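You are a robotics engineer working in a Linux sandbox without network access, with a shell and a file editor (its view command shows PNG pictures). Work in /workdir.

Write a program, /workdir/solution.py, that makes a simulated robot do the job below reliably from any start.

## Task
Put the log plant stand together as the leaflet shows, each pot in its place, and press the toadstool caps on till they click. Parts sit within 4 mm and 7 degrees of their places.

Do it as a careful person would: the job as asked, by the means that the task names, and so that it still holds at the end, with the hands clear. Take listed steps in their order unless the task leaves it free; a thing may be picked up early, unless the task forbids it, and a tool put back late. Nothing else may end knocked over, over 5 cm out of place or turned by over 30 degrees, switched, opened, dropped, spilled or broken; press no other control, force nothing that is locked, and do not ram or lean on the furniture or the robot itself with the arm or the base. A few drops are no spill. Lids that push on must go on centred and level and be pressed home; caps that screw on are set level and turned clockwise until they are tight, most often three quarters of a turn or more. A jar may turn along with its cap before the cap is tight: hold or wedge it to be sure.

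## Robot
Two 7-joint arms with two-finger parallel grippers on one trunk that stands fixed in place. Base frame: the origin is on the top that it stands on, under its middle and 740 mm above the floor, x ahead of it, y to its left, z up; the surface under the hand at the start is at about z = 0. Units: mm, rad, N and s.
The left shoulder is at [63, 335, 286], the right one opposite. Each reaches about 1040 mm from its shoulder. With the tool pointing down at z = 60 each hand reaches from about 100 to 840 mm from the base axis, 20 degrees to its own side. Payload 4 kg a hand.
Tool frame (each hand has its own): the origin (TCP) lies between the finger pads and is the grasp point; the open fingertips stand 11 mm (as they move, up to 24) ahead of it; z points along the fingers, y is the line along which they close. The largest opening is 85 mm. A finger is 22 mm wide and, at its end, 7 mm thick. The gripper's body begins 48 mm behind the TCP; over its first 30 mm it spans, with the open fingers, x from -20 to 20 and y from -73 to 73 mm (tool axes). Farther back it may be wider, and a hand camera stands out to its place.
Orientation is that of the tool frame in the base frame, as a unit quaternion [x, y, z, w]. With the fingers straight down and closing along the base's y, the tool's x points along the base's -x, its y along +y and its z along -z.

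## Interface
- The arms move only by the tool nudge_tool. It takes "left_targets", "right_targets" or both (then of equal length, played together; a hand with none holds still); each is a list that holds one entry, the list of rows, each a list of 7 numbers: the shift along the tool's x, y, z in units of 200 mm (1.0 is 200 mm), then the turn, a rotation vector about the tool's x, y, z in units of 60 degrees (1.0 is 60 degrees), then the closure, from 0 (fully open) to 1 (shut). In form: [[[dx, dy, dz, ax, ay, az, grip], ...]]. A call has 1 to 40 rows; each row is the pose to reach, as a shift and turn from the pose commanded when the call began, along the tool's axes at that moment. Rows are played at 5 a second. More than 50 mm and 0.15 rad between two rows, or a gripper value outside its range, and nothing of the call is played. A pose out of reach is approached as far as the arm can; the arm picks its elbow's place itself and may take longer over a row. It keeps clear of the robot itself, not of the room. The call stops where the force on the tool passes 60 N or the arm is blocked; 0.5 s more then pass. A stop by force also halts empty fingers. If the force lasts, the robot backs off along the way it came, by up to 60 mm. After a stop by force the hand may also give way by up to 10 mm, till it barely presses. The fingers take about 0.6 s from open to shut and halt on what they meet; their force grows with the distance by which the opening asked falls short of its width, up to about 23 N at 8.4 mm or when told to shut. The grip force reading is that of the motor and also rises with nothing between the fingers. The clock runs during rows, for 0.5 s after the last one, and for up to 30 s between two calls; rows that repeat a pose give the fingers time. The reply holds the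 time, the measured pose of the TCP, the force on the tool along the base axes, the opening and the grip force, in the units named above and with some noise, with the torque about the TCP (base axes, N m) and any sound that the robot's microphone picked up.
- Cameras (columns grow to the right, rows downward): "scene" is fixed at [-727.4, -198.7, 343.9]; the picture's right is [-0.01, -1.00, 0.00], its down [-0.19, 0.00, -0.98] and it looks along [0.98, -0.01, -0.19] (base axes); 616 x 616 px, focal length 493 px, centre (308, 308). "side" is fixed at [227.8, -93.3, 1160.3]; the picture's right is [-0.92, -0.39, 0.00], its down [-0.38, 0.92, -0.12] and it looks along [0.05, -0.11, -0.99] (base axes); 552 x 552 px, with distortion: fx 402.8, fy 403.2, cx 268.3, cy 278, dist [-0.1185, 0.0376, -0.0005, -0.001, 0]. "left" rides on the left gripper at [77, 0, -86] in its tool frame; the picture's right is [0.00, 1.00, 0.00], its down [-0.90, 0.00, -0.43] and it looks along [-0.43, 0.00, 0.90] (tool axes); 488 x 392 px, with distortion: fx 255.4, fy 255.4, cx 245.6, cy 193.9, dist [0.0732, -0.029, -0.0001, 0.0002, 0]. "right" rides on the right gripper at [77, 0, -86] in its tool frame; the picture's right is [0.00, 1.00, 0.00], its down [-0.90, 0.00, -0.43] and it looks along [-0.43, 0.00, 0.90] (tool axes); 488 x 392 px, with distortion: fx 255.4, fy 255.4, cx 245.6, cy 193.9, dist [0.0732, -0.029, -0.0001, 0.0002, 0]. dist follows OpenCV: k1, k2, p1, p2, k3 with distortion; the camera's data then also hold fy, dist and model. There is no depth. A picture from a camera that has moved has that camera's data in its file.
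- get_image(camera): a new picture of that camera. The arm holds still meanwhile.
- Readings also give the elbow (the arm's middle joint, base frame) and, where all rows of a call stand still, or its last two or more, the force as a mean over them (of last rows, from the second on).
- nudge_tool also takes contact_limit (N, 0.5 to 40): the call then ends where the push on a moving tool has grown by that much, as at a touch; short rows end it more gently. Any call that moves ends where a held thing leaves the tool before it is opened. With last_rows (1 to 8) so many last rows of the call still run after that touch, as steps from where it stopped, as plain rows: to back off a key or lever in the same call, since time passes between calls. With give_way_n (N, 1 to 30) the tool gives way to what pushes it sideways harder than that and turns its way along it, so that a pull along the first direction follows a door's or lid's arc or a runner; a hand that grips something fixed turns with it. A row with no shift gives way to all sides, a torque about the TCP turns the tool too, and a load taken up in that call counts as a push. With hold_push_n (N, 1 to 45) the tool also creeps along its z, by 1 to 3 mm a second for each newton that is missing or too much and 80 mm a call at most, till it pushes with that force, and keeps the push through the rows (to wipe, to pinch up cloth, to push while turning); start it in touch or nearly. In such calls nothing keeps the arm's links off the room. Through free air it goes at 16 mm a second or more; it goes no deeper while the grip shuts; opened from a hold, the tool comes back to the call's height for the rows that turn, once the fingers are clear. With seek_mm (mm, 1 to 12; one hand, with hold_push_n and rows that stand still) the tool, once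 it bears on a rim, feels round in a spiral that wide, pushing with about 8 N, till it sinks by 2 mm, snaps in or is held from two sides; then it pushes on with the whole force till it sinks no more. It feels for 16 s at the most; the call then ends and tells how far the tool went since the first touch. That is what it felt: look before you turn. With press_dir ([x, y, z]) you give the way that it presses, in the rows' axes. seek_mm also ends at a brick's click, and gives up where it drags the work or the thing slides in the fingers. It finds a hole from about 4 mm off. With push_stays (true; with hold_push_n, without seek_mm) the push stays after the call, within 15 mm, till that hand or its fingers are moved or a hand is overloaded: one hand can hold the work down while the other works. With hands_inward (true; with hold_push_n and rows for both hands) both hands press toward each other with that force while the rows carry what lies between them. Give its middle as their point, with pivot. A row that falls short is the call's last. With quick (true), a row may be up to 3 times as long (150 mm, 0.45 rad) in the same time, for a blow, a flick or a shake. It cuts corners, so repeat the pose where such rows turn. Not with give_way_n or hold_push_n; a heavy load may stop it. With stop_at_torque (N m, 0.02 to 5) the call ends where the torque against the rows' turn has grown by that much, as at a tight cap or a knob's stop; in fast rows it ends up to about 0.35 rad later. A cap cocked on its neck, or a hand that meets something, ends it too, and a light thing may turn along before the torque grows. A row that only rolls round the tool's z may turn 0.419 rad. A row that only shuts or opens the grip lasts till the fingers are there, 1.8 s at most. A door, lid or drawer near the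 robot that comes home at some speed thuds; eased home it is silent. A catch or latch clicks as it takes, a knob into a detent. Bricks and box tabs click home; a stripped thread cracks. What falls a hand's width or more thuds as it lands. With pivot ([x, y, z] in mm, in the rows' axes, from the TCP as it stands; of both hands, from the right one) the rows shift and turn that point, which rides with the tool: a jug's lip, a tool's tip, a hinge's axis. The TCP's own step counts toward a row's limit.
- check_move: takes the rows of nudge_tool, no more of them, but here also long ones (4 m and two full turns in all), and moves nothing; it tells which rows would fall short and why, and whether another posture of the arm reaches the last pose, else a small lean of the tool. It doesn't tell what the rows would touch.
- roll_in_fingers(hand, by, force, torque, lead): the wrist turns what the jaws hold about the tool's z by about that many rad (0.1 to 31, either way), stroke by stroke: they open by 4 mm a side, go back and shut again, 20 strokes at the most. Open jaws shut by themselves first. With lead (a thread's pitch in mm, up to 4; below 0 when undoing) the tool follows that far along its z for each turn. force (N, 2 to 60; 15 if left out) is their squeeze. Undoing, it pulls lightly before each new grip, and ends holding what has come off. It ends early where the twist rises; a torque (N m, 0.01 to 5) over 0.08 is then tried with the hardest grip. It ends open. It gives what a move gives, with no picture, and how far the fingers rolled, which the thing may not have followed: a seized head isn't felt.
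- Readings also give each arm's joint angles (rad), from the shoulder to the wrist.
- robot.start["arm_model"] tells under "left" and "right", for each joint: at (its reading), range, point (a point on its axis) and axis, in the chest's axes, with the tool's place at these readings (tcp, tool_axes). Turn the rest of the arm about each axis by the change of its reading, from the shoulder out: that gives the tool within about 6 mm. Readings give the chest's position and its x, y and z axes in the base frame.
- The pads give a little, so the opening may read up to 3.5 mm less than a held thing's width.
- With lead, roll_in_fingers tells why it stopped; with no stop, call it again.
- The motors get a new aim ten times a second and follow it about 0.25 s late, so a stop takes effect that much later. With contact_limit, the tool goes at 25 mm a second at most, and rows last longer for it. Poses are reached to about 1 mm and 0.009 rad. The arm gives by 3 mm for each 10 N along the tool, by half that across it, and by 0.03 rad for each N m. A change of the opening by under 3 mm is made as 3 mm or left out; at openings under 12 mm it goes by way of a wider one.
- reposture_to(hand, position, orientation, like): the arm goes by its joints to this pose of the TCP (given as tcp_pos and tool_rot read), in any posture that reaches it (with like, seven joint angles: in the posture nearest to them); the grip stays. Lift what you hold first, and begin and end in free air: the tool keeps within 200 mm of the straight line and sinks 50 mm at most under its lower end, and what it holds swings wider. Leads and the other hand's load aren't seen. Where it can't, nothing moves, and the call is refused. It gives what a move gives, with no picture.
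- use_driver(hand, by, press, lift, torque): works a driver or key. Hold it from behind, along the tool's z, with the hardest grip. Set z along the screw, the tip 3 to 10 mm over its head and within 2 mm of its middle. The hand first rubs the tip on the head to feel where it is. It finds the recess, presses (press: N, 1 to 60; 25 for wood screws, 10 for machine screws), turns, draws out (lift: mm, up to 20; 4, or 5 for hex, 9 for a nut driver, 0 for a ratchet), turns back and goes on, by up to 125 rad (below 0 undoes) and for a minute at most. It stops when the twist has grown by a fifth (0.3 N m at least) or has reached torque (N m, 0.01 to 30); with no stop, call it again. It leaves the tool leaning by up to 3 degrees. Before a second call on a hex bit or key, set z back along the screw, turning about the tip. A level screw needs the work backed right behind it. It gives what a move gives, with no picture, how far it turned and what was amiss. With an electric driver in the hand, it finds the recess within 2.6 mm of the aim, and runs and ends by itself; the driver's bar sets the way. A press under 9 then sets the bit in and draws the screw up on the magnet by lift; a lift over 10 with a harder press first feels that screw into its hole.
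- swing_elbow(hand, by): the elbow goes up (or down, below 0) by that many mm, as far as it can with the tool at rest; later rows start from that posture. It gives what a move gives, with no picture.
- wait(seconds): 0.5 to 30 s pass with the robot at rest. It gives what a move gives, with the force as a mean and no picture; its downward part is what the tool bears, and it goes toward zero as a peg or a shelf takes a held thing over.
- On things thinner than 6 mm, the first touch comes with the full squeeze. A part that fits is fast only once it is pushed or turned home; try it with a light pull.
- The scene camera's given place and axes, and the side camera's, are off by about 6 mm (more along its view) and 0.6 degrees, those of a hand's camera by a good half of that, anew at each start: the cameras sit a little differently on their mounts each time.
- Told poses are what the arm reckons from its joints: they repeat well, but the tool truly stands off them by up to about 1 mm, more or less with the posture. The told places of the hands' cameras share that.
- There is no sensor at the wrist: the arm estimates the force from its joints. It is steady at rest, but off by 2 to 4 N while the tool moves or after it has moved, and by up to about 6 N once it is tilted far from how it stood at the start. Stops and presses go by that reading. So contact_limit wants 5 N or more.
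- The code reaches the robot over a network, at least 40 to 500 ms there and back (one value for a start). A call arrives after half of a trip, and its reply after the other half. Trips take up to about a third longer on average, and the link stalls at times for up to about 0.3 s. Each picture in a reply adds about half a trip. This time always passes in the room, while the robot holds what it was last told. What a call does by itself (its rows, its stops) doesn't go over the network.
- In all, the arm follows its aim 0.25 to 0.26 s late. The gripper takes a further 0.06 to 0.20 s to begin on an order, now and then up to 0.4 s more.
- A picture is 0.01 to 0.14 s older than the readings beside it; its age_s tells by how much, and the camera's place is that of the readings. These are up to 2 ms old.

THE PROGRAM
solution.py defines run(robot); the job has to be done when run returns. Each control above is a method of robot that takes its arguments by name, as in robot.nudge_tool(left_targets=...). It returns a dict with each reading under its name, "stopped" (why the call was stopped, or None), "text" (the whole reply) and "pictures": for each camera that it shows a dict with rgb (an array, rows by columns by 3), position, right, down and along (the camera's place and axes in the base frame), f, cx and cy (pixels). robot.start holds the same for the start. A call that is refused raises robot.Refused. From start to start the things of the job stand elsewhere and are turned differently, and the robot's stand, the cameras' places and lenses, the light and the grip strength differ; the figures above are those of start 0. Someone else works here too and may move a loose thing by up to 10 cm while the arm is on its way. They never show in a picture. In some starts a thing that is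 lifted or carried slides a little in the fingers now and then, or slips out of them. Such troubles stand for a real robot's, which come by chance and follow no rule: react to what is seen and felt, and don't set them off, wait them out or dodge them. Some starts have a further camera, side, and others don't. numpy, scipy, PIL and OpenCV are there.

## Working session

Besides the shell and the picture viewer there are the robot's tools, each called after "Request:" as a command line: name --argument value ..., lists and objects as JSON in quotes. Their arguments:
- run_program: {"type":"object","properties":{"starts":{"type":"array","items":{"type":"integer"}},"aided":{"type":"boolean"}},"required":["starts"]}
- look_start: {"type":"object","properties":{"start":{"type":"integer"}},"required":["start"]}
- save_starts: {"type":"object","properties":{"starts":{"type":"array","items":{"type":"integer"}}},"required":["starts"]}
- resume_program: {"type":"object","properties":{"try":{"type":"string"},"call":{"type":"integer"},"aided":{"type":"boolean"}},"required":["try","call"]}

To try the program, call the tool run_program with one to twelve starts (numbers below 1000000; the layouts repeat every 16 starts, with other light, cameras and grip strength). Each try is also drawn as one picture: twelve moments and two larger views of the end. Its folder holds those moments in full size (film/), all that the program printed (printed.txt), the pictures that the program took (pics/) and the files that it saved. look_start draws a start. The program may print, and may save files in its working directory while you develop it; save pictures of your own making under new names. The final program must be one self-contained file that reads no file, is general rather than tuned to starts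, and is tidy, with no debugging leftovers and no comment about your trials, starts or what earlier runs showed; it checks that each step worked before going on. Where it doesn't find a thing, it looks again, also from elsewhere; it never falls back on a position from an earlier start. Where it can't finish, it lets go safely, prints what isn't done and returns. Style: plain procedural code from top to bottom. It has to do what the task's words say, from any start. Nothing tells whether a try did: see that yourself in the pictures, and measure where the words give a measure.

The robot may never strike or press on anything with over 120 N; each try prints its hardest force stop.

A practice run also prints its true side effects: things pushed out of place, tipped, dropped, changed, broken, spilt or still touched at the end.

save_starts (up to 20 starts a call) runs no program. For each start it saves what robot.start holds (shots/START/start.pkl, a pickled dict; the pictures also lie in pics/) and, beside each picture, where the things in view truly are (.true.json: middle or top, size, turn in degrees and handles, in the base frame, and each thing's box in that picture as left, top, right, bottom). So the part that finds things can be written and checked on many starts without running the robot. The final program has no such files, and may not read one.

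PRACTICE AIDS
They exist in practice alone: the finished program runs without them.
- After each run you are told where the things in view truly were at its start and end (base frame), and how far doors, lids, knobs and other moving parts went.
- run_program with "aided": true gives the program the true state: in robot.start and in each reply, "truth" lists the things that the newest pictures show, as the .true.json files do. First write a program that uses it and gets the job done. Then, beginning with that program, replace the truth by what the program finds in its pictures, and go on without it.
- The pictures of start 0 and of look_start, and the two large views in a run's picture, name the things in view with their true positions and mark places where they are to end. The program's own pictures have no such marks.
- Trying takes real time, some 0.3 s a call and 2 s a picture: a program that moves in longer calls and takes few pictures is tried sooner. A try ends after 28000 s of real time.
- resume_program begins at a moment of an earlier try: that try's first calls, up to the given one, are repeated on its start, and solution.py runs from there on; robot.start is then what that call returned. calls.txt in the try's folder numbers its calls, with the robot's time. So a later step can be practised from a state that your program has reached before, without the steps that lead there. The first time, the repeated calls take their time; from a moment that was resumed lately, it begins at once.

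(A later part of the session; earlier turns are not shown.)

```bash
cd /workdir; cat src/p5_stock.py src/p3d_parts.py
```

```text
# ---------------------------------------------------------------- taking stock

def table_cells(job, pitch, half_width, front):
    return on_table(job.wall, np.mgrid[-half_width:half_width:pitch, front:-30:pitch].reshape(2, -1).T)


def seat_of(job, step):
    _, peg, height = STEPS[step]
    return on_table(job.slab, PEGS[peg], height)


def survey(job, scatter):
    """Views of the whole table top; with scatter (mm), from new places and sides."""
    views = []
    for spot in SURVEY_SPOTS:
        yaws = YAWS[:12] + job.random.uniform(0, 2 * np.pi) if scatter else YAWS
        for spread in (scatter, scatter + 70):
            arm = bring_camera(job, job.arms.values(), on_table(job.wall, job.random.normal(spot, spread)), tool_down(yaws), 380)
            if arm is not None:
                views.append(look(job, arm.hand))
                break
    return views


def look_round(job, arms, spot, height, tilt=0.0):
    """Views of a spot from three sides."""
    views, first = [], job.random.uniform(0, 2 * np.pi)
    for side in range(3):
        yaws = first + np.radians(120 * side + np.arange(-45, 46, 15))
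        for higher, lean in ((0, tilt), (45, tilt), (45, 0.0), (100, 0.0)):
            arm = bring_camera(job, arms, spot, tool_down(yaws, lean), height + higher)
            if arm is not None:
                views.append(look(job, arm.hand))
                break
    return views


def find_leaflet(job):
    """Finds the leaflet, and by it roughly the wall. The hands turn their cameras round till it shows."""
    for attempt in range(5):
        views = [look(job, camera) for camera in job.robot.start["pictures"] if attempt or camera != "side"]
        job.leaflet = search_leaflet(job, views, (450, 0, -np.pi / 2), (350, 600, np.pi / 2), 20000 * (1 + attempt))
        if job.leaflet is not None:
            job.wall = np.append(on_table(job.leaflet, (0, 120))[:2], job.leaflet[2])
            return
        for arm in job.arms.values():
            rolled = np.append(arm.q[:6], (arm.q[6] + 3.8) % 5.2 - 2.6)
            run_path(job, arm, [rolled])
    raise Setback("the leaflet is not to be seen")


def balance_colours(job, views):
    for hand, arm in job.arms.items():
        own = [view for view in views if view.hand == hand]
        if own:
            arm.white = table_colour(own)
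        for view in own:
            develop(view, arm.white)


def calibrate(job, views, height):
    """Adds views of the slab by each hand to these, and finds from them how the cameras sit on the hands."""
    earlier = len(views)
    for arm in job.arms.values():
        views += look_round(job, [arm], on_table(job.slab, (0, 0), SLAB_TOP), height)
    balance_colours(job, views)
    fit = fit_slab(job, views, job.slab, 6, calibrate=True)
    if np.any((fit.counts > 40)[earlier:] & (fit.shares < 0.4)[earlier:]):
        raise Setback("the views of the slab disagree")
    job.slab = fit.pose
    for arm, mount in zip(job.arms.values(), fit.mounts):
        arm.mount = mount


def get_bearings(job):
    """Finds the room, the slab and the parts, and calibrates the hands' cameras."""
    if job.leaflet is None:
        find_leaflet(job)
    views = survey(job, 60 * (job.unease > 0))
    balance_colours(job, views)
    leaflet = search_leaflet(job, views, job.leaflet, (25, 25, 0.1), 300)
    job.leaflet = job.leaflet if leaflet is None else leaflet
    job.wall, job.wall_doubt = find_wall(job, views), 0.01
    job.slab = search_slab(job, views, on_table(job.wall, (0, -420))[:2], 450)
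    if job.slab is None:
        raise Setback("the slab is not to be seen")
    calibrate(job, views, 300)
    find_loose_parts(job, views)
    calibrate(job, views, 170)


def track_slab(job, views, doubt):
    """Brings the slab's pose, and that of the parts on it, up to date; tells how far it has gone."""
    fit = fit_slab(job, views, job.slab, doubt)
    if fit.counts.sum() < 15:
        return 0.0
    if fit.shares @ fit.counts < 0.45 * fit.counts.sum():
        rough = search_slab(job, views, job.slab[:2], 130 + 40 * job.unease)
        fit = None if rough is None else fit_slab(job, views, rough, 5)
        if fit is None or fit.shares @ fit.counts < max(0.6 * fit.counts.sum(), 45):
            raise Setback("the slab is not where it was")
    gone = np.linalg.norm(on_table(fit.pose, list(PEGS.values())) - on_table(job.slab, list(PEGS.values())), axis=1).max()
    job.slab = fit.pose
    for part in job.parts:
        if part.step is not None:
            part.foot = seat_of(job, part.step)
    return gone


def is_there(fit):
    return fit.edges > 0.32 and fit.colours > -0.55


def is_seated(job, part, views):
    """Whether the views leave no doubt that the part is on its seat, or don't show that seat."""
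    snug = refit(job, part, views, on_the_flat(1))
    askew = refit(job, part, views, ANY_WAY)
    off = np.linalg.norm(askew.foot - part.foot) > 4 or askew.axis[2] < np.cos(np.radians(7))
    # A stalk takes on the slab's tint, so only its outline tells.
    there = snug.edges > 0.18 if part.kind == "stalk" else is_there(snug)
    return not snug.seen or (there and not (off and snug.seen > 1.5 and askew.merit > snug.merit + 0.25))


def stack_on(job, peg):
    return sorted((part for part in job.parts if part.step is not None and STEPS[part.step][1] == peg), key=lambda part: part.step)


def forget(job, part):
    job.parts = [other for other in job.parts if other is not part]


def missing_kinds(job):
    known = [part.kind for part in job.parts] + [arm.held.kind for arm in job.arms.values() if arm.held is not None]
    return [kind for kind in SHAPES if known.count(kind) < sum(step[0] == kind for step in STEPS)]


def open_steps(job):
    """For each peg, the first step that is not done."""
    done = [part.step for part in job.parts]
    left = [[step for step, (_, on, _) in enumerate(STEPS) if on == peg and step not in done] for peg in PEGS]
    return sorted(steps[0] for steps in left if steps)


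def candidates(job, views, fallen):
    """Fits of the missing parts to the views: standing on the table, or with fallen anywhere and in any pose."""
    cells = table_cells(job, 5, 720 if fallen else 540, -780)
    masks = [mask_of(job, view) for view in views]
    if not fallen:
        cells = cells[to_slab(job, cells) > 0]
        for view, mask in zip(views, masks):
            blot(view, mask, np.vstack([on_table(job.slab, slab_outline()[0] * 1.08, z) for z in (0, SLAB_TOP)]))
    fits = []
    for kind in missing_kinds(job):
        places = likely_places(job, kind, views, masks, cells, rest_axes(kind) if fallen else [UP])
        fits += [refit(job, part, views, resting_freedom(part, 4)) for part in places[:24 if fallen else 6]]
        if fallen:
            fits += [refit(job, make_part(kind, seat_of(job, step)), views, ANY_WAY) for step in open_steps(job)]
    return sorted((fit for fit in fits if sureness(fit) > 0.4 and fit.edges > 0.15), key=lambda fit: -fit.merit)


def is_near(point, spots):
    return any(np.linalg.norm((point - spot)[:2]) < 50 for spot in spots)


def search_parts(job, views, visited):
    """Notes the missing parts that the views show beyond doubt, and gives the likeliest places of the others.

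    A part that doesn't stand on the table counts only near a spot that was visited for a close look."""
    hunches = []
    for fallen in (False, True):
        for fit in candidates(job, views, fallen) if missing_kinds(job) else ():
            shape = SHAPES[fit.kind]
            taken = any(to_part(middle_of(fit), part) < min(shape["radius"], shape["height"] / 2) - 9 for part in job.parts)
            if taken or fit.kind not in missing_kinds(job):
                continue
            close = is_near(middle_of(fit), visited)
            fit = best_pose(job, fit, views) if close or not fallen else fit
            sure = fit.edges > 0.3 and sureness(fit) > (1 if fit.seen > 1.5 else 1.2)
            if sure and (close and fit.seen > 1.5 or not fallen and fit.axis[2] == 1):
                job.parts.append(fit)
            elif not close:
                hunches.append(fit)
    hunches.sort(key=lambda fit: np.linalg.norm(fit.foot[:2] - job.slab[:2]) / 2000 - fit.edges * min(fit.seen, 2) ** 0.5)
    return [middle_of(fit) for fit in hunches if fit.kind in missing_kinds(job)]


def least_seen(job, views, visited):
    """The middle of the patch of table that these views show worst; patches near the slab count for more."""
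    cells = table_cells(job, 40, 720, -780) + 15 * UP
    cells = cells[(to_room(job, cells) > 0) & (to_robot(job, cells) > 0) & [not is_near(cell, visited) for cell in cells]]
    seen = sum(pick(mask_of(job, view), project(view, cells)) * (330 / np.linalg.norm(cells - view.eye, axis=1)) ** 2 for view in views)
    need = np.exp(-seen - np.linalg.norm(cells[:, :2] - job.slab[:2], axis=1) / 200)
    return cells[np.argmax(np.exp(-np.linalg.norm(cells[:, None] - cells, axis=-1) / 60) @ need)]


def find_loose_parts(job, views):
    """Finds the loose parts in these views; for those that don't show, looks closer and from elsewhere."""
    job.parts, visited = [part for part in job.parts if part.step is not None], []
    hunches = search_parts(job, views, visited)
    while missing_kinds(job) and len(visited) < 9:
        job.floor = max(45, *(SHAPES[kind]["height"] + 11 for kind in missing_kinds(job)))
        visited.append(hunches[0] if hunches and len(visited) % 3 < 2 else least_seen(job, views, visited))
        views = views + look_round(job, job.arms.values(), visited[-1], 225 + visited[-1][2], tilt=-0.3)
        hunches = search_parts(job, views, visited)
    job.floor = 45
    for part in job.parts:
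        for step in open_steps(job) if part.step is None else ():
            seated = make_part(STEPS[step][0], seat_of(job, step), UP, step)
            if seated.kind == part.kind and np.linalg.norm(seated.foot - part.foot) < 3 and part.axis[2] > 0.995:
                part.foot, part.axis, part.step = seated.foot, UP, step


def take_stock(job):
    """Looks at the slab and at what is on it and, if the hands are free, finds all loose parts anew."""
    views = look_round(job, job.arms.values(), on_table(job.slab, (0, 0), 70), 340, tilt=-0.3)
    if not views:
        raise Setback("no camera gets to the slab")
    track_slab(job, views, 3)
    for peg in PEGS:
        for part in reversed(stack_on(job, peg)):
            if is_seated(job, part, views):
                break
            forget(job, part)
    if open_steps(job) and all(arm.held is None for arm in job.arms.values()):
        find_loose_parts(job, views + survey(job, 60 * (job.unease > 1)))


# ---------------------------------------------------------------- finding the parts

def make_part(kind, foot, axis=UP, step=None):
    """A part; step is the number of the leaflet's step that it fills, or None while it is loose."""
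    return SimpleNamespace(kind=kind, foot=foot, axis=axis, step=step, clicked=False, presses=0)


def foot_height(kind, axis):
    """How high the middle of a part's foot is above the surface on which the part rests with this axis."""
    radii, heights = np.array([corner[:2] for corner in SHAPES[kind]["profile"]]).T
    return np.max(radii * np.hypot(*axis[:2]) - heights * axis[2])


def rest_axes(kind, yaw=0.0):
    """The ways in which a part may come to rest."""
    tilts = np.radians(list(SHAPES[kind]["rests"]))
    return np.vstack([np.sin(tilt) * ring(16 if np.sin(tilt) > 0.1 else 1, yaw) + np.cos(tilt) * UP for tilt in tilts])


def sureness(fit):
    """A fit's merit as a share of what puts it beyond doubt."""
    rests = SHAPES[fit.kind]["rests"]
    return fit.merit / rests[min(rests, key=lambda tilt: abs(np.cos(np.radians(tilt)) - fit.axis[2]))]


def floor_at(job, points):
    """The points on the table, or on the slab, that lie under these."""
    under = points * [1, 1, 0]
    return under + SLAB_TOP * (to_slab(job, under + UP) < 0)[..., None] * UP


def colour_votes(job, kind, views, masks, feet, axis):
    """How well the views' colours agree with a part that has its foot at each of these places."""
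    faces, frame = job.models[kind].faces[:90], frames_of(axis)
    colours = faces[:, 7].astype(int)
    votes, seen = np.zeros(len(feet)), np.zeros(len(feet))
    for view, mask in zip(views, masks):
        which = np.flatnonzero(pick(mask, project(view, feet + axis * SHAPES[kind]["height"] / 2)) > 0)
        areas = np.maximum(unit(view.eye - feet[which]) @ frame @ faces[:, 3:6].T, 0) * faces[:, 6]
        pixels = project(view, feet[which, None] + faces[:, :3] @ frame.T)
        weights = areas / areas.sum(1, keepdims=True) * pick(mask, pixels)
        seen[which] += weights.sum(1)
        for c in np.unique(colours):
            votes[which] += np.sum(vote(pick(view.colours[c], pixels[:, colours == c])) * weights[:, colours == c], 1)
    return (votes - 0.3) / (seen + 0.3)


def likely_places(job, kind, views, masks, cells, axes):
    """Parts of this kind, at the places among these cells where the colours speak for one, the likeliest first."""
    faces = job.models[kind].faces
    telling = faces[~np.isin(faces[:, 7], [list(COLOURS).index(name) for name in ("white", "hole", "soil")])]
    key = np.average(telling[:, 2], weights=telling[:, 6])
    hints = [np.dstack([vote(cv2.dilate(view.colours[np.unique(telling[:, 7]).astype(int)].max(0), np.ones((5, 5)))) * mask, mask])
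             for view, mask in zip(views, masks)]
    floors = floor_at(job, cells)
    found, hinted = [], {}
    for axis in axes:
        height = round(foot_height(kind, axis) + key * axis[2], 1)
        if height not in hinted:
            hint, seen = sum(pick(image, project(view, floors + height * UP)) for view, image in zip(views, hints)).T
            hinted[height] = floors[hint > 0.4 - 0.3 * seen] + height * UP
        feet = hinted[height] - key * axis
        votes = colour_votes(job, kind, views, masks, feet, axis)
        found += [(votes[i], make_part(kind, feet[i], axis)) for i in np.argsort(-votes)[:600] if votes[i] > -0.35]
    places = []
    for _, part in sorted(found, key=lambda one: -one[0]):
        if all(np.linalg.norm(middle_of(part) - middle_of(other)) > 1.3 * SHAPES[kind]["radius"] for other in places):
            places.append(part)
    return places


def resting_freedom(part, spread):
    """The shifts and turns that a part's pose may be off by while it rests on something."""
    if abs(part.axis[2]) > 0.99:
        return on_the_flat(spread)
    across = unit(np.cross(UP, part.axis))
    return np.vstack([on_the_flat(spread), [0, 0, 0.3 * spread, 0, 0, 0], [0, 0, 0, *(0.04 * spread * UP)], [0, 0, 0, *(0.02 * spread * across)]])


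def refit(job, part, views, freedom):
    """Fits a part to the three nearest views that show it."""
    middle = middle_of(part)
    views = [view for view in views if pick(view.free, project(view, middle[None]))[0] > 0.9] or views[:1]
    views = sorted(views, key=lambda view: np.linalg.norm(view.eye - middle))[:6]
    masks = [mask_of(job, view, part) for view in views]
    best = np.argsort([pick(mask, project(view, middle[None]))[0] < 0.9 for view, mask in zip(views, masks)], kind="stable")[:3]
    return fit_part(job, part, [views[i] for i in best], [masks[i] for i in best], freedom)


def best_pose(job, part, views):
    """Fits a loose part as it is, and takes another way of resting, or leaning, where that is clearly better."""
    first = best = refit(job, part, views, resting_freedom(part, 4))
    height, floor = SHAPES[part.kind]["height"], floor_at(job, middle_of(first))
    for axis in rest_axes(part.kind, np.arctan2(first.axis[1], first.axis[0])):
        if first.edges < 0.55 or abs(axis @ first.axis) > 0.9:
            other = make_part(part.kind, floor + foot_height(part.kind, axis) * UP - axis * [1, 1, 0] * height / 2, axis)
            other = refit(job, other, views, resting_freedom(other, 7))
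            best = other if other.merit > max(best.merit, first.merit + 0.1) else best
    if best.seen > 1.5:
        leaning = refit(job, best, views, ANY_WAY * [1, 1, 1, 2, 2, 0])
        best = leaning if leaning.merit > best.merit + 0.2 and leaning.axis @ best.axis < 0.985 else best
    return best
```

```bash
cd /workdir; for k in 22 23 24 31; do echo "=== $k"; grep -E "LAYING|DROPPING|RECOVERY|SET |STUCK|PUSHED|Setback|ENDED|TEST PUSH|CRASH|>> fetch|take tilt|FOUND|SIGHT|REAL" runs/013_start$k/printed.txt | cut -c1-220; done
```

```text
=== 22
  FOUND cpu 5.8 missing [] visited [] hunches []
DROPPING stalk [183. -25. 133.] lean 18.0
DROPPING cap [ 161. -181.  117.] lean 60.0
DROPPING medium log [223.  56. 173.] lean 21.0
LAYING orange pot mid [-136. -196.   22.] tilt 81 err [-0.   0.4 -0.4] tilt 81
RECOVERY 383.8
  FOUND cpu 9.2 missing ['stalk', 'cap', 'orange pot'] visited [] hunches [[-137.0, -192.0, 21.0], [61.0, -249.0, 10.0], [207.0, 16.0, 9.0]]
  FOUND cpu 6.1 missing ['stalk', 'cap'] visited [[-137. -192.   21.]] hunches [[61.0, -248.0, 10.0], [207.0, 16.0, 9.0], [207.0, 16.0, 8.0]] 
  FOUND cpu 6.7 missing ['stalk'] visited [[  61. -248.   10.]] hunches [[207.0, 16.0, 9.0], [207.0, 16.0, 9.0], [198.0, 12.0, 9.0]] 
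  FOUND cpu 2.3 missing ['stalk'] visited [[457. -93.  15.]] hunches [[207.0, 16.0, 9.0], [207.0, 15.0, 9.0], [193.0, 17.0, 9.0]] 
  FOUND cpu 2.4 missing [] visited [[207.  16.   9.]] hunches [] 
>> fetch orange pot mid [-138. -193.   20.] tilt 78 e1.00 c0.68 s3.0 err [ 0.4  0.1 -0.7] tilt 78 pic 60
  take tilt -30.0
  SET orange pot mid [ 226. -458.   25.] tilt 0 err [-0.7  0.1  0. ] tilt 0
>> fetch cap mid [  63. -250.   10.] tilt 180 e0.91 c0.57 s3.0 err [ 0.6 -1.2  0. ] tilt 180 pic 66
  take tilt -45.0
  SIGHT changed cap mid [ -61. -212.   10.] tilt 180 err [1.1 1.7 0. ] tilt 180
  SET cap mid [ -61. -212.   10.] tilt 180 err [1.1 1.7 0. ] tilt 180
>> fetch stalk mid [207.  16.   9.] tilt 98 e0.52 c0.75 s2.8 err [-0.9  0.6 -0.6] tilt 96 pic 72
  take tilt 0.0
  SIGHT changed stalk mid [ 360. -701.   22.] tilt 0 err [-0.9  0.9  0. ] tilt 0
  SET stalk mid [ 360. -701.   22.] tilt 0 err [-0.9  0.9  0. ] tilt 0
>> fetch cap mid [ -61. -212.   10.] tilt 180 err [1.1 1.7 0. ] tilt 180 pic 78
  take tilt -45.0
  SIGHT changed cap mid [-136. -243.   10.] tilt 180 err [0.2 1.4 0. ] tilt 180
  SET cap mid [-136. -243.   10.] tilt 180 err [0.2 1.4 0. ] tilt 180
>> fetch cap mid [-136. -243.   10.] tilt 180 err [0.2 1.4 0. ] tilt 180 pic 84
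  take tilt -45.0
  SIGHT changed cap mid [ -94. -183.   10.] tilt 0 err [ 0.6 -0.4  0. ] tilt 0
  SET cap mid [ -94. -183.   10.] tilt 0 err [ 0.6 -0.4  0. ] tilt 0
ENDED 840.5 [] []
TEST PUSH stalk mid [344. -85.  22.] tilt 0 e0.82 c0.80 s3.0 err [ 0.2  0.  -0. ] tilt 0 True
REAL 839
=== 23
  FOUND cpu 5.7 missing [] visited [] hunches []
DROPPING stalk [302.  82. 127.] lean 22.0
DROPPING cap [167. 142. 141.] lean 41.0
DROPPING short log [100.  29. 160.] lean 30.0
LAYING white pot mid [ 422. -434.   22.] tilt 81 err [-0.2  0.9  0.8] tilt 81
RECOVERY 254.7
  FOUND cpu 12.1 missing ['short log', 'white pot'] visited [] hunches [[93.0, 69.0, 18.0], [422.0, -436.0, 21.0], [420.0, -435.0, 21.0]]
  FOUND cpu 9.3 missing ['white pot'] visited [[93. 69. 18.]] hunches [[422.0, -436.0, 21.0], [420.0, -436.0, 21.0], [422.0, -439.0, 21.0]] 
  FOUND cpu 2.7 missing [] visited [[ 422. -436.   21.]] hunches [] 
>> fetch short log mid [92. 71. 17.] tilt 92 e1.05 c0.47 s2.8 err [ 0.2 -0.1  0.1] tilt 92 pic 55
  take tilt -15.0
  SET short log mid [ 483. -313.   24.] tilt 0 err [ 0.9 -0.5 -0.5] tilt 0
>> fetch white pot mid [ 421. -436.   21.] tilt 78 e0.73 c0.27 s3.0 err [ 0.6 -0.3 -0.1] tilt 78 pic 61
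  take tilt -30.0
  SIGHT changed white pot mid [ 428. -464.   25.] tilt 0 err [-0.3 -0.5  0. ] tilt 0
  SET white pot mid [ 428. -464.   25.] tilt 0 err [-0.3 -0.5  0. ] tilt 0
ENDED 448.2 [] []
TEST PUSH white pot mid [ 428. -464.   25.] tilt 0 err [-0.3 -0.5  0. ] tilt 0 True
REAL 494
=== 24
  FOUND cpu 7.5 missing [] visited [] hunches []
DROPPING stalk [ 71. 217. 117.] lean 19.0
DROPPING cap [ 261. -358.  136.] lean 53.0
DROPPING tall log [210. 167. 169.] lean 19.0
LAYING white pot mid [ 587. -456.   22.] tilt 81 err [ 0.1 -1.   1.5] tilt 81
RECOVERY 294.2
  FOUND cpu 12.8 missing ['tall log', 'white pot'] visited [] hunches [[108.0, 136.0, 20.0], [584.0, -459.0, 22.0], [120.0, 142.0, 16.0]]
  FOUND cpu 7.7 missing ['white pot'] visited [[108. 136.  20.]] hunches [[584.0, -460.0, 21.0]] 
  FOUND cpu 3.0 missing [] visited [[ 584. -460.   21.]] hunches [] 
>> fetch tall log mid [108. 137.  17.] tilt 90 e1.32 c0.71 s3.0 err [0.2 0.  0.1] tilt 91 pic 56
  take tilt 0.0
  SIGHT changed tall log mid [  19. -165.   60.] tilt 0 err [-0.2 -0.6 -0.5] tilt 0
  SET tall log mid [  19. -165.   60.] tilt 0 err [-0.2 -0.6 -0.5] tilt 0
>> fetch white pot mid [ 583. -458.   21.] tilt 78 e0.82 c0.13 s3.0 err [0.2 0.6 0.3] tilt 78 pic 62
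  take tilt -30.0
  SET white pot mid [ 787. -338.   25.] tilt 0 err [-1.3 -0.3  0. ] tilt 0
ENDED 477.2 [] []
TEST PUSH blue pot mid [ 293. -429.   25.] tilt 0 e0.88 c0.31 s2.0 err [ 0.7 -1.1 -0. ] tilt 0 True
REAL 511
=== 31
  FOUND cpu 7.3 missing [] visited [] hunches []
DROPPING stalk [ -22. -144.  132.] lean 17.0
Setback the cap is not where it was
DROPPING tall log [197.  -6. 186.] lean 23.0
LAYING white pot mid [ 393. -557.   22.] tilt 81 err [-0.3 -0.3  0.2] tilt 81
RECOVERY 346.0
  FOUND cpu 10.7 missing ['stalk', 'white pot'] visited [] hunches [[389.0, -556.0, 21.0], [-114.0, -148.0, 8.0], [-115.0, -148.0, 8.0]]
  FOUND cpu 4.3 missing ['stalk'] visited [[ 389. -556.   21.]] hunches [[-114.0, -148.0, 8.0], [-115.0, -148.0, 8.0], [-108.0, -155.0, 9.0]] 
  FOUND cpu 2.2 missing [] visited [[-114. -148.    8.]] hunches [] 
>> fetch white pot mid [ 388. -557.   21.] tilt 79 e0.62 c0.21 s3.0 err [ 1.   0.4 -0.2] tilt 78 pic 53
  take tilt -30.0
  SET white pot mid [ 435. -302.   25.] tilt 0 err [-0.3  0.9  0. ] tilt 0
>> fetch stalk mid [-114. -147.    9.] tilt 96 e0.61 c0.70 s3.0 err [ 0.4 -0.3 -1.1] tilt 96 pic 59
  take tilt -45.0
  SET stalk mid [-109. -180.   22.] tilt 0 err [0.5 0.  0. ] tilt 0
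ENDED 555.1 [] []
TEST PUSH saucer mid [ 515. -414.   11.] tilt 0 e1.00 c0.80 s3.0 err [ 1.5  0.8 -0. ] tilt 0 True
REAL 556
```

```bash
cd /workdir; for k in 25 28 29 30; do echo "=== $k"; grep -E "LAYING|DROPPING|RECOVERY|SET |STUCK|PUSHED|Setback|ENDED|TEST PUSH|CRASH|>> fetch|take tilt|FOUND|SIGHT|REAL" runs/013_start$k/printed.txt | cut -c1-200; done
```

```text
=== 25
  FOUND cpu 7.1 missing [] visited [] hunches []
DROPPING stalk [120. -77. 140.] lean 37.0
DROPPING cap [ 156. -218.  100.] lean 0.0
DROPPING medium log [104.  78. 139.] lean 22.0
LAYING white pot mid [ 361. -560.   22.] tilt 81 err [-0.8  0.   1.3] tilt 81
RECOVERY 354.4
  FOUND cpu 18.9 missing ['stalk', 'cap', 'medium log', 'white pot'] visited [] hunches [[125.0, 143.0, 16.0], [109.0, -218.0, 10.0], [361.0, -562.0, 21.0]]
  FOUND cpu 18.1 missing ['stalk', 'cap', 'white pot'] visited [[125. 143.  16.]] hunches [[109.0, -218.0, 10.0], [361.0, -562.0, 21.0], [256.0, -63.0, 9.0]] 
  FOUND cpu 5.3 missing ['cap', 'white pot'] visited [[ 109. -218.   10.]] hunches [[361.0, -562.0, 21.0]] 
  FOUND cpu 3.3 missing ['cap', 'white pot'] visited [[483. -65.  15.]] hunches [[361.0, -562.0, 21.0]] 
  FOUND cpu 4.4 missing ['cap'] visited [[ 361. -562.   21.]] hunches [] 
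  FOUND cpu 1.5 missing ['cap'] visited [[ 540. -122.   15.]] hunches [] 
  FOUND cpu 1.6 missing ['cap'] visited [[398.  20.  15.]] hunches [] 
  FOUND cpu 1.7 missing ['cap'] visited [[ 596. -179.   15.]] hunches [] 
  FOUND cpu 1.6 missing ['cap'] visited [[483.  -9.  15.]] hunches [] 
  FOUND cpu 1.6 missing ['cap'] visited [[540. -65.  15.]] hunches [] 
>> fetch medium log mid [127. 152.  17.] tilt 91 e1.24 c0.59 s3.0 err [ 0.   0.4 -0.3] tilt 91 pic 73
  take tilt 15.0
  SET medium log mid [209. 141.  42.] tilt 0 err [-17.3   1.1  25. ] tilt 91
>> fetch stalk mid [ 109. -214.   21.] tilt 18 e0.36 c0.83 s3.0 err [ -82.4 -185.2   -1.5] tilt 0 pic 79
Setback the left arm can't go there: it found no way there; nothing moved
  FOUND cpu 17.4 missing ['stalk', 'cap', 'medium log', 'white pot'] visited [] hunches [[226.0, 141.0, 16.0], [108.0, -219.0, 10.0], [361.0, -562.0, 22.0]]
Setback stopped (left hand): the force on the tool passed its limit at 71 N (the readings are from after the stop); the commanded pose is now the measured one
  FOUND cpu 16.2 missing ['stalk', 'cap', 'medium log', 'white pot'] visited [] hunches [[225.0, 139.0, 18.0], [108.0, -218.0, 10.0], [361.0, -561.0, 21.0]]
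  FOUND cpu 15.8 missing ['stalk', 'cap', 'white pot'] visited [[225. 139.  18.]] hunches [[108.0, -219.0, 10.0], [362.0, -561.0, 21.0], [256.0, -63.0, 9.0]] 
  FOUND cpu 8.9 missing ['stalk', 'white pot'] visited [[ 108. -219.   10.]] hunches [[362.0, -561.0, 21.0], [256.0, -62.0, 10.0], [256.0, -63.0, 9.0]] 
  FOUND cpu 5.4 missing ['stalk', 'white pot'] visited [[455. -37.  15.]] hunches [[255.0, -63.0, 9.0], [365.0, -562.0, 21.0], [256.0, -63.0, 10.0]] 
  FOUND cpu 7.1 missing ['white pot'] visited [[255. -63.   9.]] hunches [[362.0, -562.0, 21.0]] 
  FOUND cpu 3.5 missing [] visited [[ 362. -562.   21.]] hunches [] 
>> fetch medium log mid [227. 139.  17.] tilt 90 e1.16 c0.55 s3.0 err [ 0.7 -0.9  0.1] tilt 91 pic 114
Setback the left arm can't go there: it found no way there; nothing moved
Setback the left arm can't go there: it found no way there; nothing moved
  FOUND cpu 17.1 missing ['stalk', 'cap', 'medium log', 'white pot'] visited [] hunches [[225.0, 140.0, 17.0], [109.0, -218.0, 10.0], [212.0, 139.0, 18.0]]
  FOUND cpu 11.5 missing ['stalk', 'cap', 'white pot'] visited [[225. 140.  17.]] hunches [[109.0, -219.0, 10.0], [360.0, -560.0, 21.0], [256.0, -64.0, 10.0]] 
  FOUND cpu 10.5 missing ['stalk', 'white pot'] visited [[ 109. -219.   10.]] hunches [[359.0, -560.0, 21.0], [256.0, -63.0, 10.0], [255.0, -63.0, 10.0]] 
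  FOUND cpu 5.0 missing ['stalk', 'white pot'] visited [[427. -65.  15.]] hunches [[359.0, -560.0, 21.0], [255.0, -63.0, 9.0], [255.0, -63.0, 9.0]] 
  FOUND cpu 7.6 missing ['stalk'] visited [[ 359. -560.   21.]] hunches [[255.0, -63.0, 9.0], [255.0, -63.0, 9.0], [255.0, -63.0, 9.0]] 
  FOUND cpu 2.0 missing [] visited [[255. -63.   9.]] hunches [] 
ENDED 1475.3 [] ['medium log mid [226. 139.  18.] tilt 91 e1.22 c0.57 s3.0 err [-0.  -1.1  1.2] tilt 91', 'cap mid [ 109. -218.   10.] tilt 180 e0.84 c0.60 s3.0 err [0.3 0.3 0. ] tilt 180', 'white pot
TEST PUSH short log mid [  43. -130.   25.] tilt 0 e1.23 c0.74 s2.9 err [ 0.6  0.4 -0.5] tilt 0 True
REAL 1353
=== 28
  FOUND cpu 6.0 missing [] visited [] hunches []
DROPPING stalk [ 83.  80. 146.] lean 34.0
DROPPING cap [112. -11. 139.] lean 44.0
DROPPING tall log [  82. -202.  167.] lean 34.0
Setback the orange pot is not where it was
RECOVERY 237.4
  FOUND cpu 12.2 missing ['stalk', 'tall log'] visited [] hunches [[97.0, -136.0, 16.0], [100.0, -122.0, 17.0], [106.0, -132.0, 18.0]]
  FOUND cpu 7.8 missing ['stalk'] visited [[  97. -136.   16.]] hunches [[77.0, -3.0, 10.0], [81.0, -3.0, 10.0], [75.0, -3.0, 9.0]] 
  FOUND cpu 1.7 missing [] visited [[77. -3. 10.]] hunches [] 
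>> fetch tall log mid [  98. -129.   17.] tilt 90 e1.39 c0.54 s3.0 err [ 0.1  0.4 -0.2] tilt 91 pic 53
  take tilt -15.0
  SET tall log mid [ 763. -256.   60.] tilt 0 err [ 1.   1.2 -0.5] tilt 0
>> fetch stalk mid [77. -2.  9.] tilt 97 e0.76 c0.85 s2.7 err [-0.8  0.6 -1.4] tilt 96 pic 59
STUCK
ENDED 383.4 [] ['stalk mid [77. -2.  9.] tilt 97 e0.76 c0.85 s2.7 err [-0.8  0.6 -1.4] tilt 96']
TEST PUSH short log mid [188.  53.  25.] tilt 0 e1.07 c0.71 s3.0 err [ 0.6 -0.2 -0.5] tilt 0 True
REAL 399
=== 29
  FOUND cpu 6.1 missing [] visited [] hunches []
DROPPING stalk [ 127. -231.  129.] lean 35.0
DROPPING cap [346.  32. 136.] lean 36.0
Setback the right arm can't go there: it found no way there; nothing moved
Setback the right arm can't go there: it found no way there; nothing moved
Setback the white pot is not where it was
RECOVERY 260.3
  SET saucer mid [ 537. -409.   11.] tilt 0 err [-0.3 -0.3  0. ] tilt 0
  FOUND cpu 8.8 missing ['stalk', 'cap'] visited [] hunches [[372.0, 57.0, 10.0], [157.0, -164.0, 9.0], [156.0, -164.0, 9.0]]
  FOUND cpu 9.7 missing ['stalk'] visited [[372.  57.  10.]] hunches [[157.0, -164.0, 9.0], [156.0, -165.0, 9.0], [154.0, -163.0, 9.0]] 
  FOUND cpu 2.3 missing [] visited [[ 157. -164.    9.]] hunches [] 
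>> fetch cap mid [372.  57.  10.] tilt 180 e0.89 c0.61 s3.0 err [ 0.  -0.4  0. ] tilt 180 pic 55
  take tilt -30.0
  SIGHT changed cap mid [ -98. -150.   10.] tilt 180 err [-0.3 -0.7  0. ] tilt 180
  SET cap mid [ -98. -150.   10.] tilt 180 err [-0.3 -0.7  0. ] tilt 180
>> fetch stalk mid [ 157. -164.   10.] tilt 97 e0.66 c0.69 s3.0 err [-0.1 -0.1 -0.4] tilt 96 pic 61
  take tilt 0.0
  SIGHT changed stalk mid [ 323. -529.   22.] tilt 0 err [ 0.5 -0.3  0. ] tilt 0
  SET stalk mid [ 323. -529.   22.] tilt 0 err [ 0.5 -0.3  0. ] tilt 0
>> fetch cap mid [ -98. -150.   10.] tilt 180 err [-0.3 -0.7  0. ] tilt 180 pic 67
  take tilt -45.0
Setback stopped (right hand): the force on the tool passed its limit at 60 N (the readings are from after the stop); the commanded pose is now the measured one
Setback stopped (right hand): the force on the tool passed its limit at 60 N (the readings are from after the stop); the commanded pose is now the measured one
Setback stopped (right hand): the force on the tool passed its limit at 76 N (the readings are from after the stop); the commanded pose is now the measured one
Setback stopped (right hand): the force on the tool passed its limit at 70 N (the readings are from after the stop); the commanded pose is now the measured one
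Setback stopped (right hand): the force on the tool passed its limit at 67 N (the readings are from after the stop); the commanded pose is now the measured one
Setback stopped (right hand): the force on the tool passed its limit at 67 N (the readings are from after the stop); the commanded pose is now the measured one
Setback stopped (right hand): the force on the tool passed its limit at 67 N (the readings are from after the stop); the commanded pose is now the measured one
Setback stopped (right hand): the force on the tool passed its limit at 76 N (the readings are from after the stop); the commanded pose is now the measured one
Setback stopped (right hand): the arm was blocked (hand on something outside); the commanded pose is now the measured one
Setback stopped (right hand): the force on the tool passed its limit at 77 N (the readings are from after the stop); the commanded pose is now the measured one
Setback stopped (right hand): the force on the tool passed its limit at 60 N (the readings are from after the stop); the commanded pose is now the measured one
Setback stopped (right hand): the force on the tool passed its limit at 69 N (the readings are from after the stop); the commanded pose is now the measured one
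Setback stopped (right hand): the force on the tool passed its limit at 68 N (the readings are from after the stop); the commanded pose is now the measured one
Setback stopped (right hand): the force on the tool passed its limit at 73 N (the readings are from after the stop); the commanded pose is now the measured one
Setback stopped (right hand): the force on the tool passed its limit at 60 N (the readings are from after the stop); the commanded pose is now the measured one
ENDED 584.2 [] []
Setback stopped (right hand): the force on the tool passed its limit at 63 N (the readings are from after the stop); the commanded pose is now the measured one
REAL 673
=== 30
  FOUND cpu 7.1 missing [] visited [] hunches []
DROPPING stalk [-30. 122. 142.] lean 20.0
DROPPING cap [354.  33. 128.] lean 41.0
Setback stopped in row 3 (right hand): the held thing left the tool; the commanded pose is now the measured one
DROPPING tall log [ 162. -283.  198.] lean 36.0
LAYING orange pot mid [ 674. -377.   21.] tilt 81 err [-0.4 -0.9 -0.8] tilt 82
RECOVERY 303.4
  FOUND cpu 15.5 missing ['stalk', 'tall log', 'orange pot'] visited [] hunches [[255.0, -267.0, 17.0], [678.0, -378.0, 21.0], [234.0, -281.0, 18.0]]
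  FOUND cpu 10.4 missing ['stalk', 'orange pot'] visited [[ 255. -267.   17.]] hunches [[678.0, -378.0, 21.0], [-18.0, 96.0, 9.0], [-18.0, 96.0, 9.0]] 
  FOUND cpu 5.8 missing ['stalk'] visited [[ 678. -378.   21.]] hunches [[-18.0, 95.0, 9.0], [-18.0, 96.0, 9.0], [-18.0, 96.0, 9.0]] 
  FOUND cpu 3.9 missing ['stalk'] visited [[463.  40.  15.]] hunches [[-18.0, 96.0, 9.0], [-18.0, 96.0, 9.0], [-18.0, 96.0, 9.0]] 
  FOUND cpu 2.7 missing [] visited [[-18.  96.   9.]] hunches [] 
>> fetch tall log mid [ 255. -267.   17.] tilt 89 e0.97 c0.52 s2.9 err [-0.3  0.1  0.4] tilt 90 pic 66
  take tilt -15.0
  SET tall log mid [ 760. -217.   60.] tilt 0 err [-0.1  0.5 -0.5] tilt 0
>> fetch orange pot mid [ 678. -378.   21.] tilt 79 e1.00 c0.65 s3.0 err [-0.2 -0.1  0.3] tilt 78 pic 72
  take tilt -30.0
  SET orange pot mid [ 551. -302.   25.] tilt 0 err [-1.   0.7  0. ] tilt 0
>> fetch stalk mid [-18.  96.   9.] tilt 97 e0.61 c0.78 s3.0 err [-0.3  0.6 -1. ] tilt 96 pic 78
  take tilt 15.0
  SIGHT changed stalk mid [ 225. -474.   22.] tilt 0 err [12.5  1.  12. ] tilt 96
  SET stalk mid [ 225. -474.   22.] tilt 0 err [12.5  1.  12. ] tilt 96
ENDED 738.5 [] []
TEST PUSH white pot mid [ 451. -496.   25.] tilt 0 e0.70 c0.24 s2.0 err [-0.4  0.2 -0. ] tilt 0 True
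REAL 746
```

```bash
cd /workdir; grep -n -A75 ">> fetch cap mid \[ -98" runs/013_start29/printed.txt | cut -c1-250; ls runs/013_start29 runs/013_start29/film
```

```text
346:>> fetch cap mid [ -98. -150.   10.] tilt 180 err [-0.3 -0.7  0. ] tilt 180 pic 67
347-  plan_grips 1740 cpu 0.8
348-    252 nudge r 471.8 [-130.0, -659.2, 380.1] F [1.6, 0.4, 0.3] gap 52.5 0.1    
349-    253 repos r 473.9 [-264.6, -396.6, 211.5] F [1.2, 0.1, 0.8] gap 52.5 0.0 0.03   
350-    254 repos r 476.0 [-108.5, -155.5, 115.0] F [0.8, 0.9, 0.8] gap 52.5 0.1 0.04   
351-  way 1740 ('right', 'tilt', -45, 'cost', 35.5, 'lift', 90) cpu 0.0
352-  take tilt -45.0
353-    best moved [1.  0.6 0. ] cap mid [ -97. -149.   10.] tilt 180 e0.79 c0.73 s1.0 err [ 0.7 -0.1  0. ] tilt 180
354-    256 nudge r 477.5 [-107.3, -155.0, 55.5] F [0.9, 1.0, 0.7] gap 52.5 0.0    
355-    best moved [-1.9 -0.4  0. ] cap mid [ -99. -149.   10.] tilt 180 e0.93 c0.59 s1.0 err [-1.2 -0.5  0. ] tilt 180
356-    258 nudge r 480.0 [-109.3, -155.7, 25.3] F [1.3, 1.2, 1.1] gap 52.5 0.1  {'contact_limit': 10}  
357-    best moved [ 0.3 -0.2  0. ] cap mid [ -99. -150.   10.] tilt 180 e0.81 c0.45 s1.0 err [-1.  -0.7  0. ] tilt 180
358-    260 nudge r 482.1 [-109.5, -155.6, 25.6] F [1.2, 1.4, 1.1] gap 38.9 32.4    
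359-    fit 2 moved [0.9 0.6 0. ] cap mid [ -98. -149.   10.] tilt 180 e0.78 c0.43 s1.0 err [-0.2 -0.   0. ] tilt 179
360-    262 nudge r 483.8 [-109.6, -156.1, 115.9] F [0.5, 1.0, 0.5] gap 38.9 30.8    
361->> set_down pic 71
362-    fit 1 moved [0.  0.  0.1] cap mid [ -98. -149.  100.] tilt 180 e0.82 c0.44 s1.0 err [-0.4 -0.5  0.4] tilt 180
363-    fit 3 moved [ 1.8  1.1 -0.1] cap mid [ -97. -148.  100.] tilt 180 e0.83 c0.48 s1.0 err [1.5 0.6 0.1] tilt 180
364-  way 0 None cpu 0.0
365-  way 0 None cpu 0.0
366-    264 repos r 487.7 [-183.2, -355.4, 101.7] F [0.2, 0.4, 1.6] gap 38.9 31.4 0.04   
367-    265 repos r 489.9 [-120.2, -576.6, 121.0] F [0.7, 0.5, 0.1] gap 38.9 31.4 0.01   
368-    266 repos r 492.3 [94.1, -717.2, 100.7] F [-3.1, 5.1, 3.6] gap 38.9 31.8 0.09  ['stops so far: 1, the hardest at 60 N'] STOP stopped (right hand): the force on the tool passed its limit at 60 N (the readings are fro
369-Setback stopped (right hand): the force on the tool passed its limit at 60 N (the readings are from after the stop); the commanded pose is now the measured one
370->> recover pic 72
371-    267 wait r 495.0 [93.8, -717.4, 100.5] F [-2.4, 5.0, 1.9] gap 38.9 31.9  {'seconds': 2} ['stops so far: 1, the hardest at 60 N'] 
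372->> set_down pic 72
373-    fit 1 moved [0.  0.  6.2] cap mid [ 105. -715.   90.] tilt 110 e0.01 c-0.99 s1.0 err [ 0.1 -0.9  7.1] tilt 110
374-    fit 3 moved [-3.9  1.3  0.3] cap mid [ 101. -714.   84.] tilt 107 e0.12 c-1.00 s1.0 err [-3.8  0.4  1.1] tilt 110
375-  way 0 None cpu 0.0
376-  way 0 None cpu 0.0
377-    269 repos l 499.6 [302.9, -433.8, 193.7] F [-0.2, -2.0, -0.5] gap 34.6 0.0 0.01  ['stops so far: 1, the hardest at 60 N'] 
378-    270 repos l 502.4 [295.4, -243.2, 281.1] F [-0.7, -1.2, -1.4] gap 34.6 0.0 0.01  ['stops so far: 1, the hardest at 60 N'] 
379-    271 repos l 505.1 [249.9, 0.8, 380.0] F [0.1, -2.0, -1.5] gap 34.6 0.0 0.05  ['stops so far: 1, the hardest at 60 N'] 
380-    272 repos r 506.4 [97.7, -712.6, 99.2] F [-1.1, 3.8, 1.3] gap 38.9 32.1 0.24  ['stops so far: 2, the hardest at 60 N'] STOP stopped (right hand): the force on the tool passed its limit at 60 N (the readings are fro
381-Setback stopped (right hand): the force on the tool passed its limit at 60 N (the readings are from after the stop); the commanded pose is now the measured one
382->> recover pic 73
383-    273 wait r 509.1 [97.5, -712.6, 98.7] F [-2.0, 3.5, 0.1] gap 38.9 31.9  {'seconds': 2} ['stops so far: 2, the hardest at 60 N'] 
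384->> set_down pic 73
385-    fit 1 moved [0. 0. 2.] cap mid [ 109. -710.   84.] tilt 108 e-0.01 c-0.99 s1.0 err [ 0.1 -1.   2.3] tilt 108
386-    fit 3 moved [-2.5  0.9 -0.3] cap mid [ 107. -709.   82.] tilt 106 e-0.01 c-1.00 s1.0 err [-2.3 -0.  -0. ] tilt 108
387-  way 0 None cpu 0.0
388-  way 0 None cpu 0.0
389-    275 repos r 512.1 [95.0, -711.1, 97.4] F [-1.2, 2.6, 0.3] gap 38.9 31.9 0.51  ['stops so far: 3, the hardest at 76 N'] STOP stopped (right hand): the force on the tool passed its limit at 76 N (the readings are fro
390-Setback stopped (right hand): the force on the tool passed its limit at 76 N (the readings are from after the stop); the commanded pose is now the measured one
391->> recover pic 74
392-    276 wait r 514.8 [94.8, -711.0, 97.3] F [-2.7, 3.9, 0.8] gap 38.9 32.1  {'seconds': 2} ['stops so far: 3, the hardest at 76 N'] 
393->> set_down pic 74
394-    fit 1 moved [0. 0. 1.] cap mid [ 106. -708.   82.] tilt 107 e0.16 c-0.77 s1.0 err [ 0.5 -0.1  2. ] tilt 107
395-    fit 3 moved [-1.3  1.3 -2.5] cap mid [ 105. -707.   78.] tilt 102 e0.11 c-0.81 s1.0 err [-0.9  1.1 -1.5] tilt 107
396-  way 0 None cpu 0.0
397-  way 0 None cpu 0.0
398-    278 repos r 517.9 [95.3, -711.0, 96.2] F [0.3, 1.9, 1.3] gap 38.9 31.5 0.26  ['stops so far: 4, the hardest at 76 N'] STOP stopped (right hand): the force on the tool passed its limit at 70 N (the readings are fro
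399-Setback stopped (right hand): the force on the tool passed its limit at 70 N (the readings are from after the stop); the commanded pose is now the measured one
400->> recover pic 75
401-    279 wait r 520.5 [94.8, -711.2, 94.9] F [2.4, 0.4, 0.3] gap 38.9 31.1  {'seconds': 2} ['stops so far: 4, the hardest at 76 N'] 
402->> set_down pic 75
403-    fit 1 moved [0.  0.  1.3] cap mid [ 107. -709.   80.] tilt 106 e0.31 c-0.47 s1.0 err [-0.2 -0.8  2. ] tilt 106
404-    fit 3 moved [-0.4  0.3 -0.7] cap mid [ 106. -708.   78.] tilt 106 e0.31 c-0.48 s1.0 err [-0.6 -0.5  0. ] tilt 106
405-  way 0 None cpu 0.0
406-  way 0 None cpu 0.0
407-    281 repos r 523.6 [95.6, -711.0, 93.2] F [0.7, 1.6, -0.8] gap 38.9 32.0 0.52  ['stops so far: 5, the hardest at 76 N'] STOP stopped (right hand): the force on the tool passed its limit at 67 N (the readings are fro
408-Setback stopped (right hand): the force on the tool passed its limit at 67 N (the readings are from after the stop); the commanded pose is now the measured one
409->> recover pic 76
410-    282 wait r 526.3 [95.7, -711.0, 93.1] F [0.0, 1.6, -0.9] gap 38.9 31.7  {'seconds': 2} ['stops so far: 5, the hardest at 76 N'] 
411->> set_down pic 76
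412-    fit 1 moved [0.  0.  0.7] cap mid [ 108. -709.   79.] tilt 105 e0.35 c-0.29 s1.0 err [-0.2 -0.2  3. ] tilt 105
413-    fit 3 moved [-0.6  1.1 -3.1] cap mid [ 107. -708.   75.] tilt 106 e0.38 c-0.29 s1.0 err [-0.8  0.8 -0.9] tilt 105
414-  way 0 None cpu 0.0
415-  way 0 None cpu 0.0
416-    284 repos r 529.4 [95.8, -710.5, 92.0] F [0.3, 3.0, -0.2] gap 38.9 31.7 0.54  ['stops so far: 6, the hardest at 76 N'] STOP stopped (right hand): the force on the tool passed its limit at 67 N (the readings are fro
417-Setback stopped (right hand): the force on the tool passed its limit at 67 N (the readings are from after the stop); the commanded pose is now the measured one
418->> recover pic 77
419-    285 wait r 532.1 [95.9, -710.5, 92.0] F [-0.1, 3.9, 0.3] gap 38.9 31.9  {'seconds': 2} ['stops so far: 6, the hardest at 76 N'] 
420->> set_down pic 77
421-    fit 1 moved [ 0.   0.  -4.1] cap mid [ 108. -709.   74.] tilt 105 e0.41 c-0.22 s1.0 err [ 0.  -0.8 -1.3] tilt 105
runs/013_start29:
calls.txt
film
film.png
log.pkl
pics
printed.txt
solution.py

runs/013_start29/film:
00_0s.png
01_19s.png
02_53s.png
03_77s.png
04_100s.png
05_139s.png
06_193s.png
07_241s.png
08_298s.png
09_379s.png
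10_526s.png
11_592s.png
```

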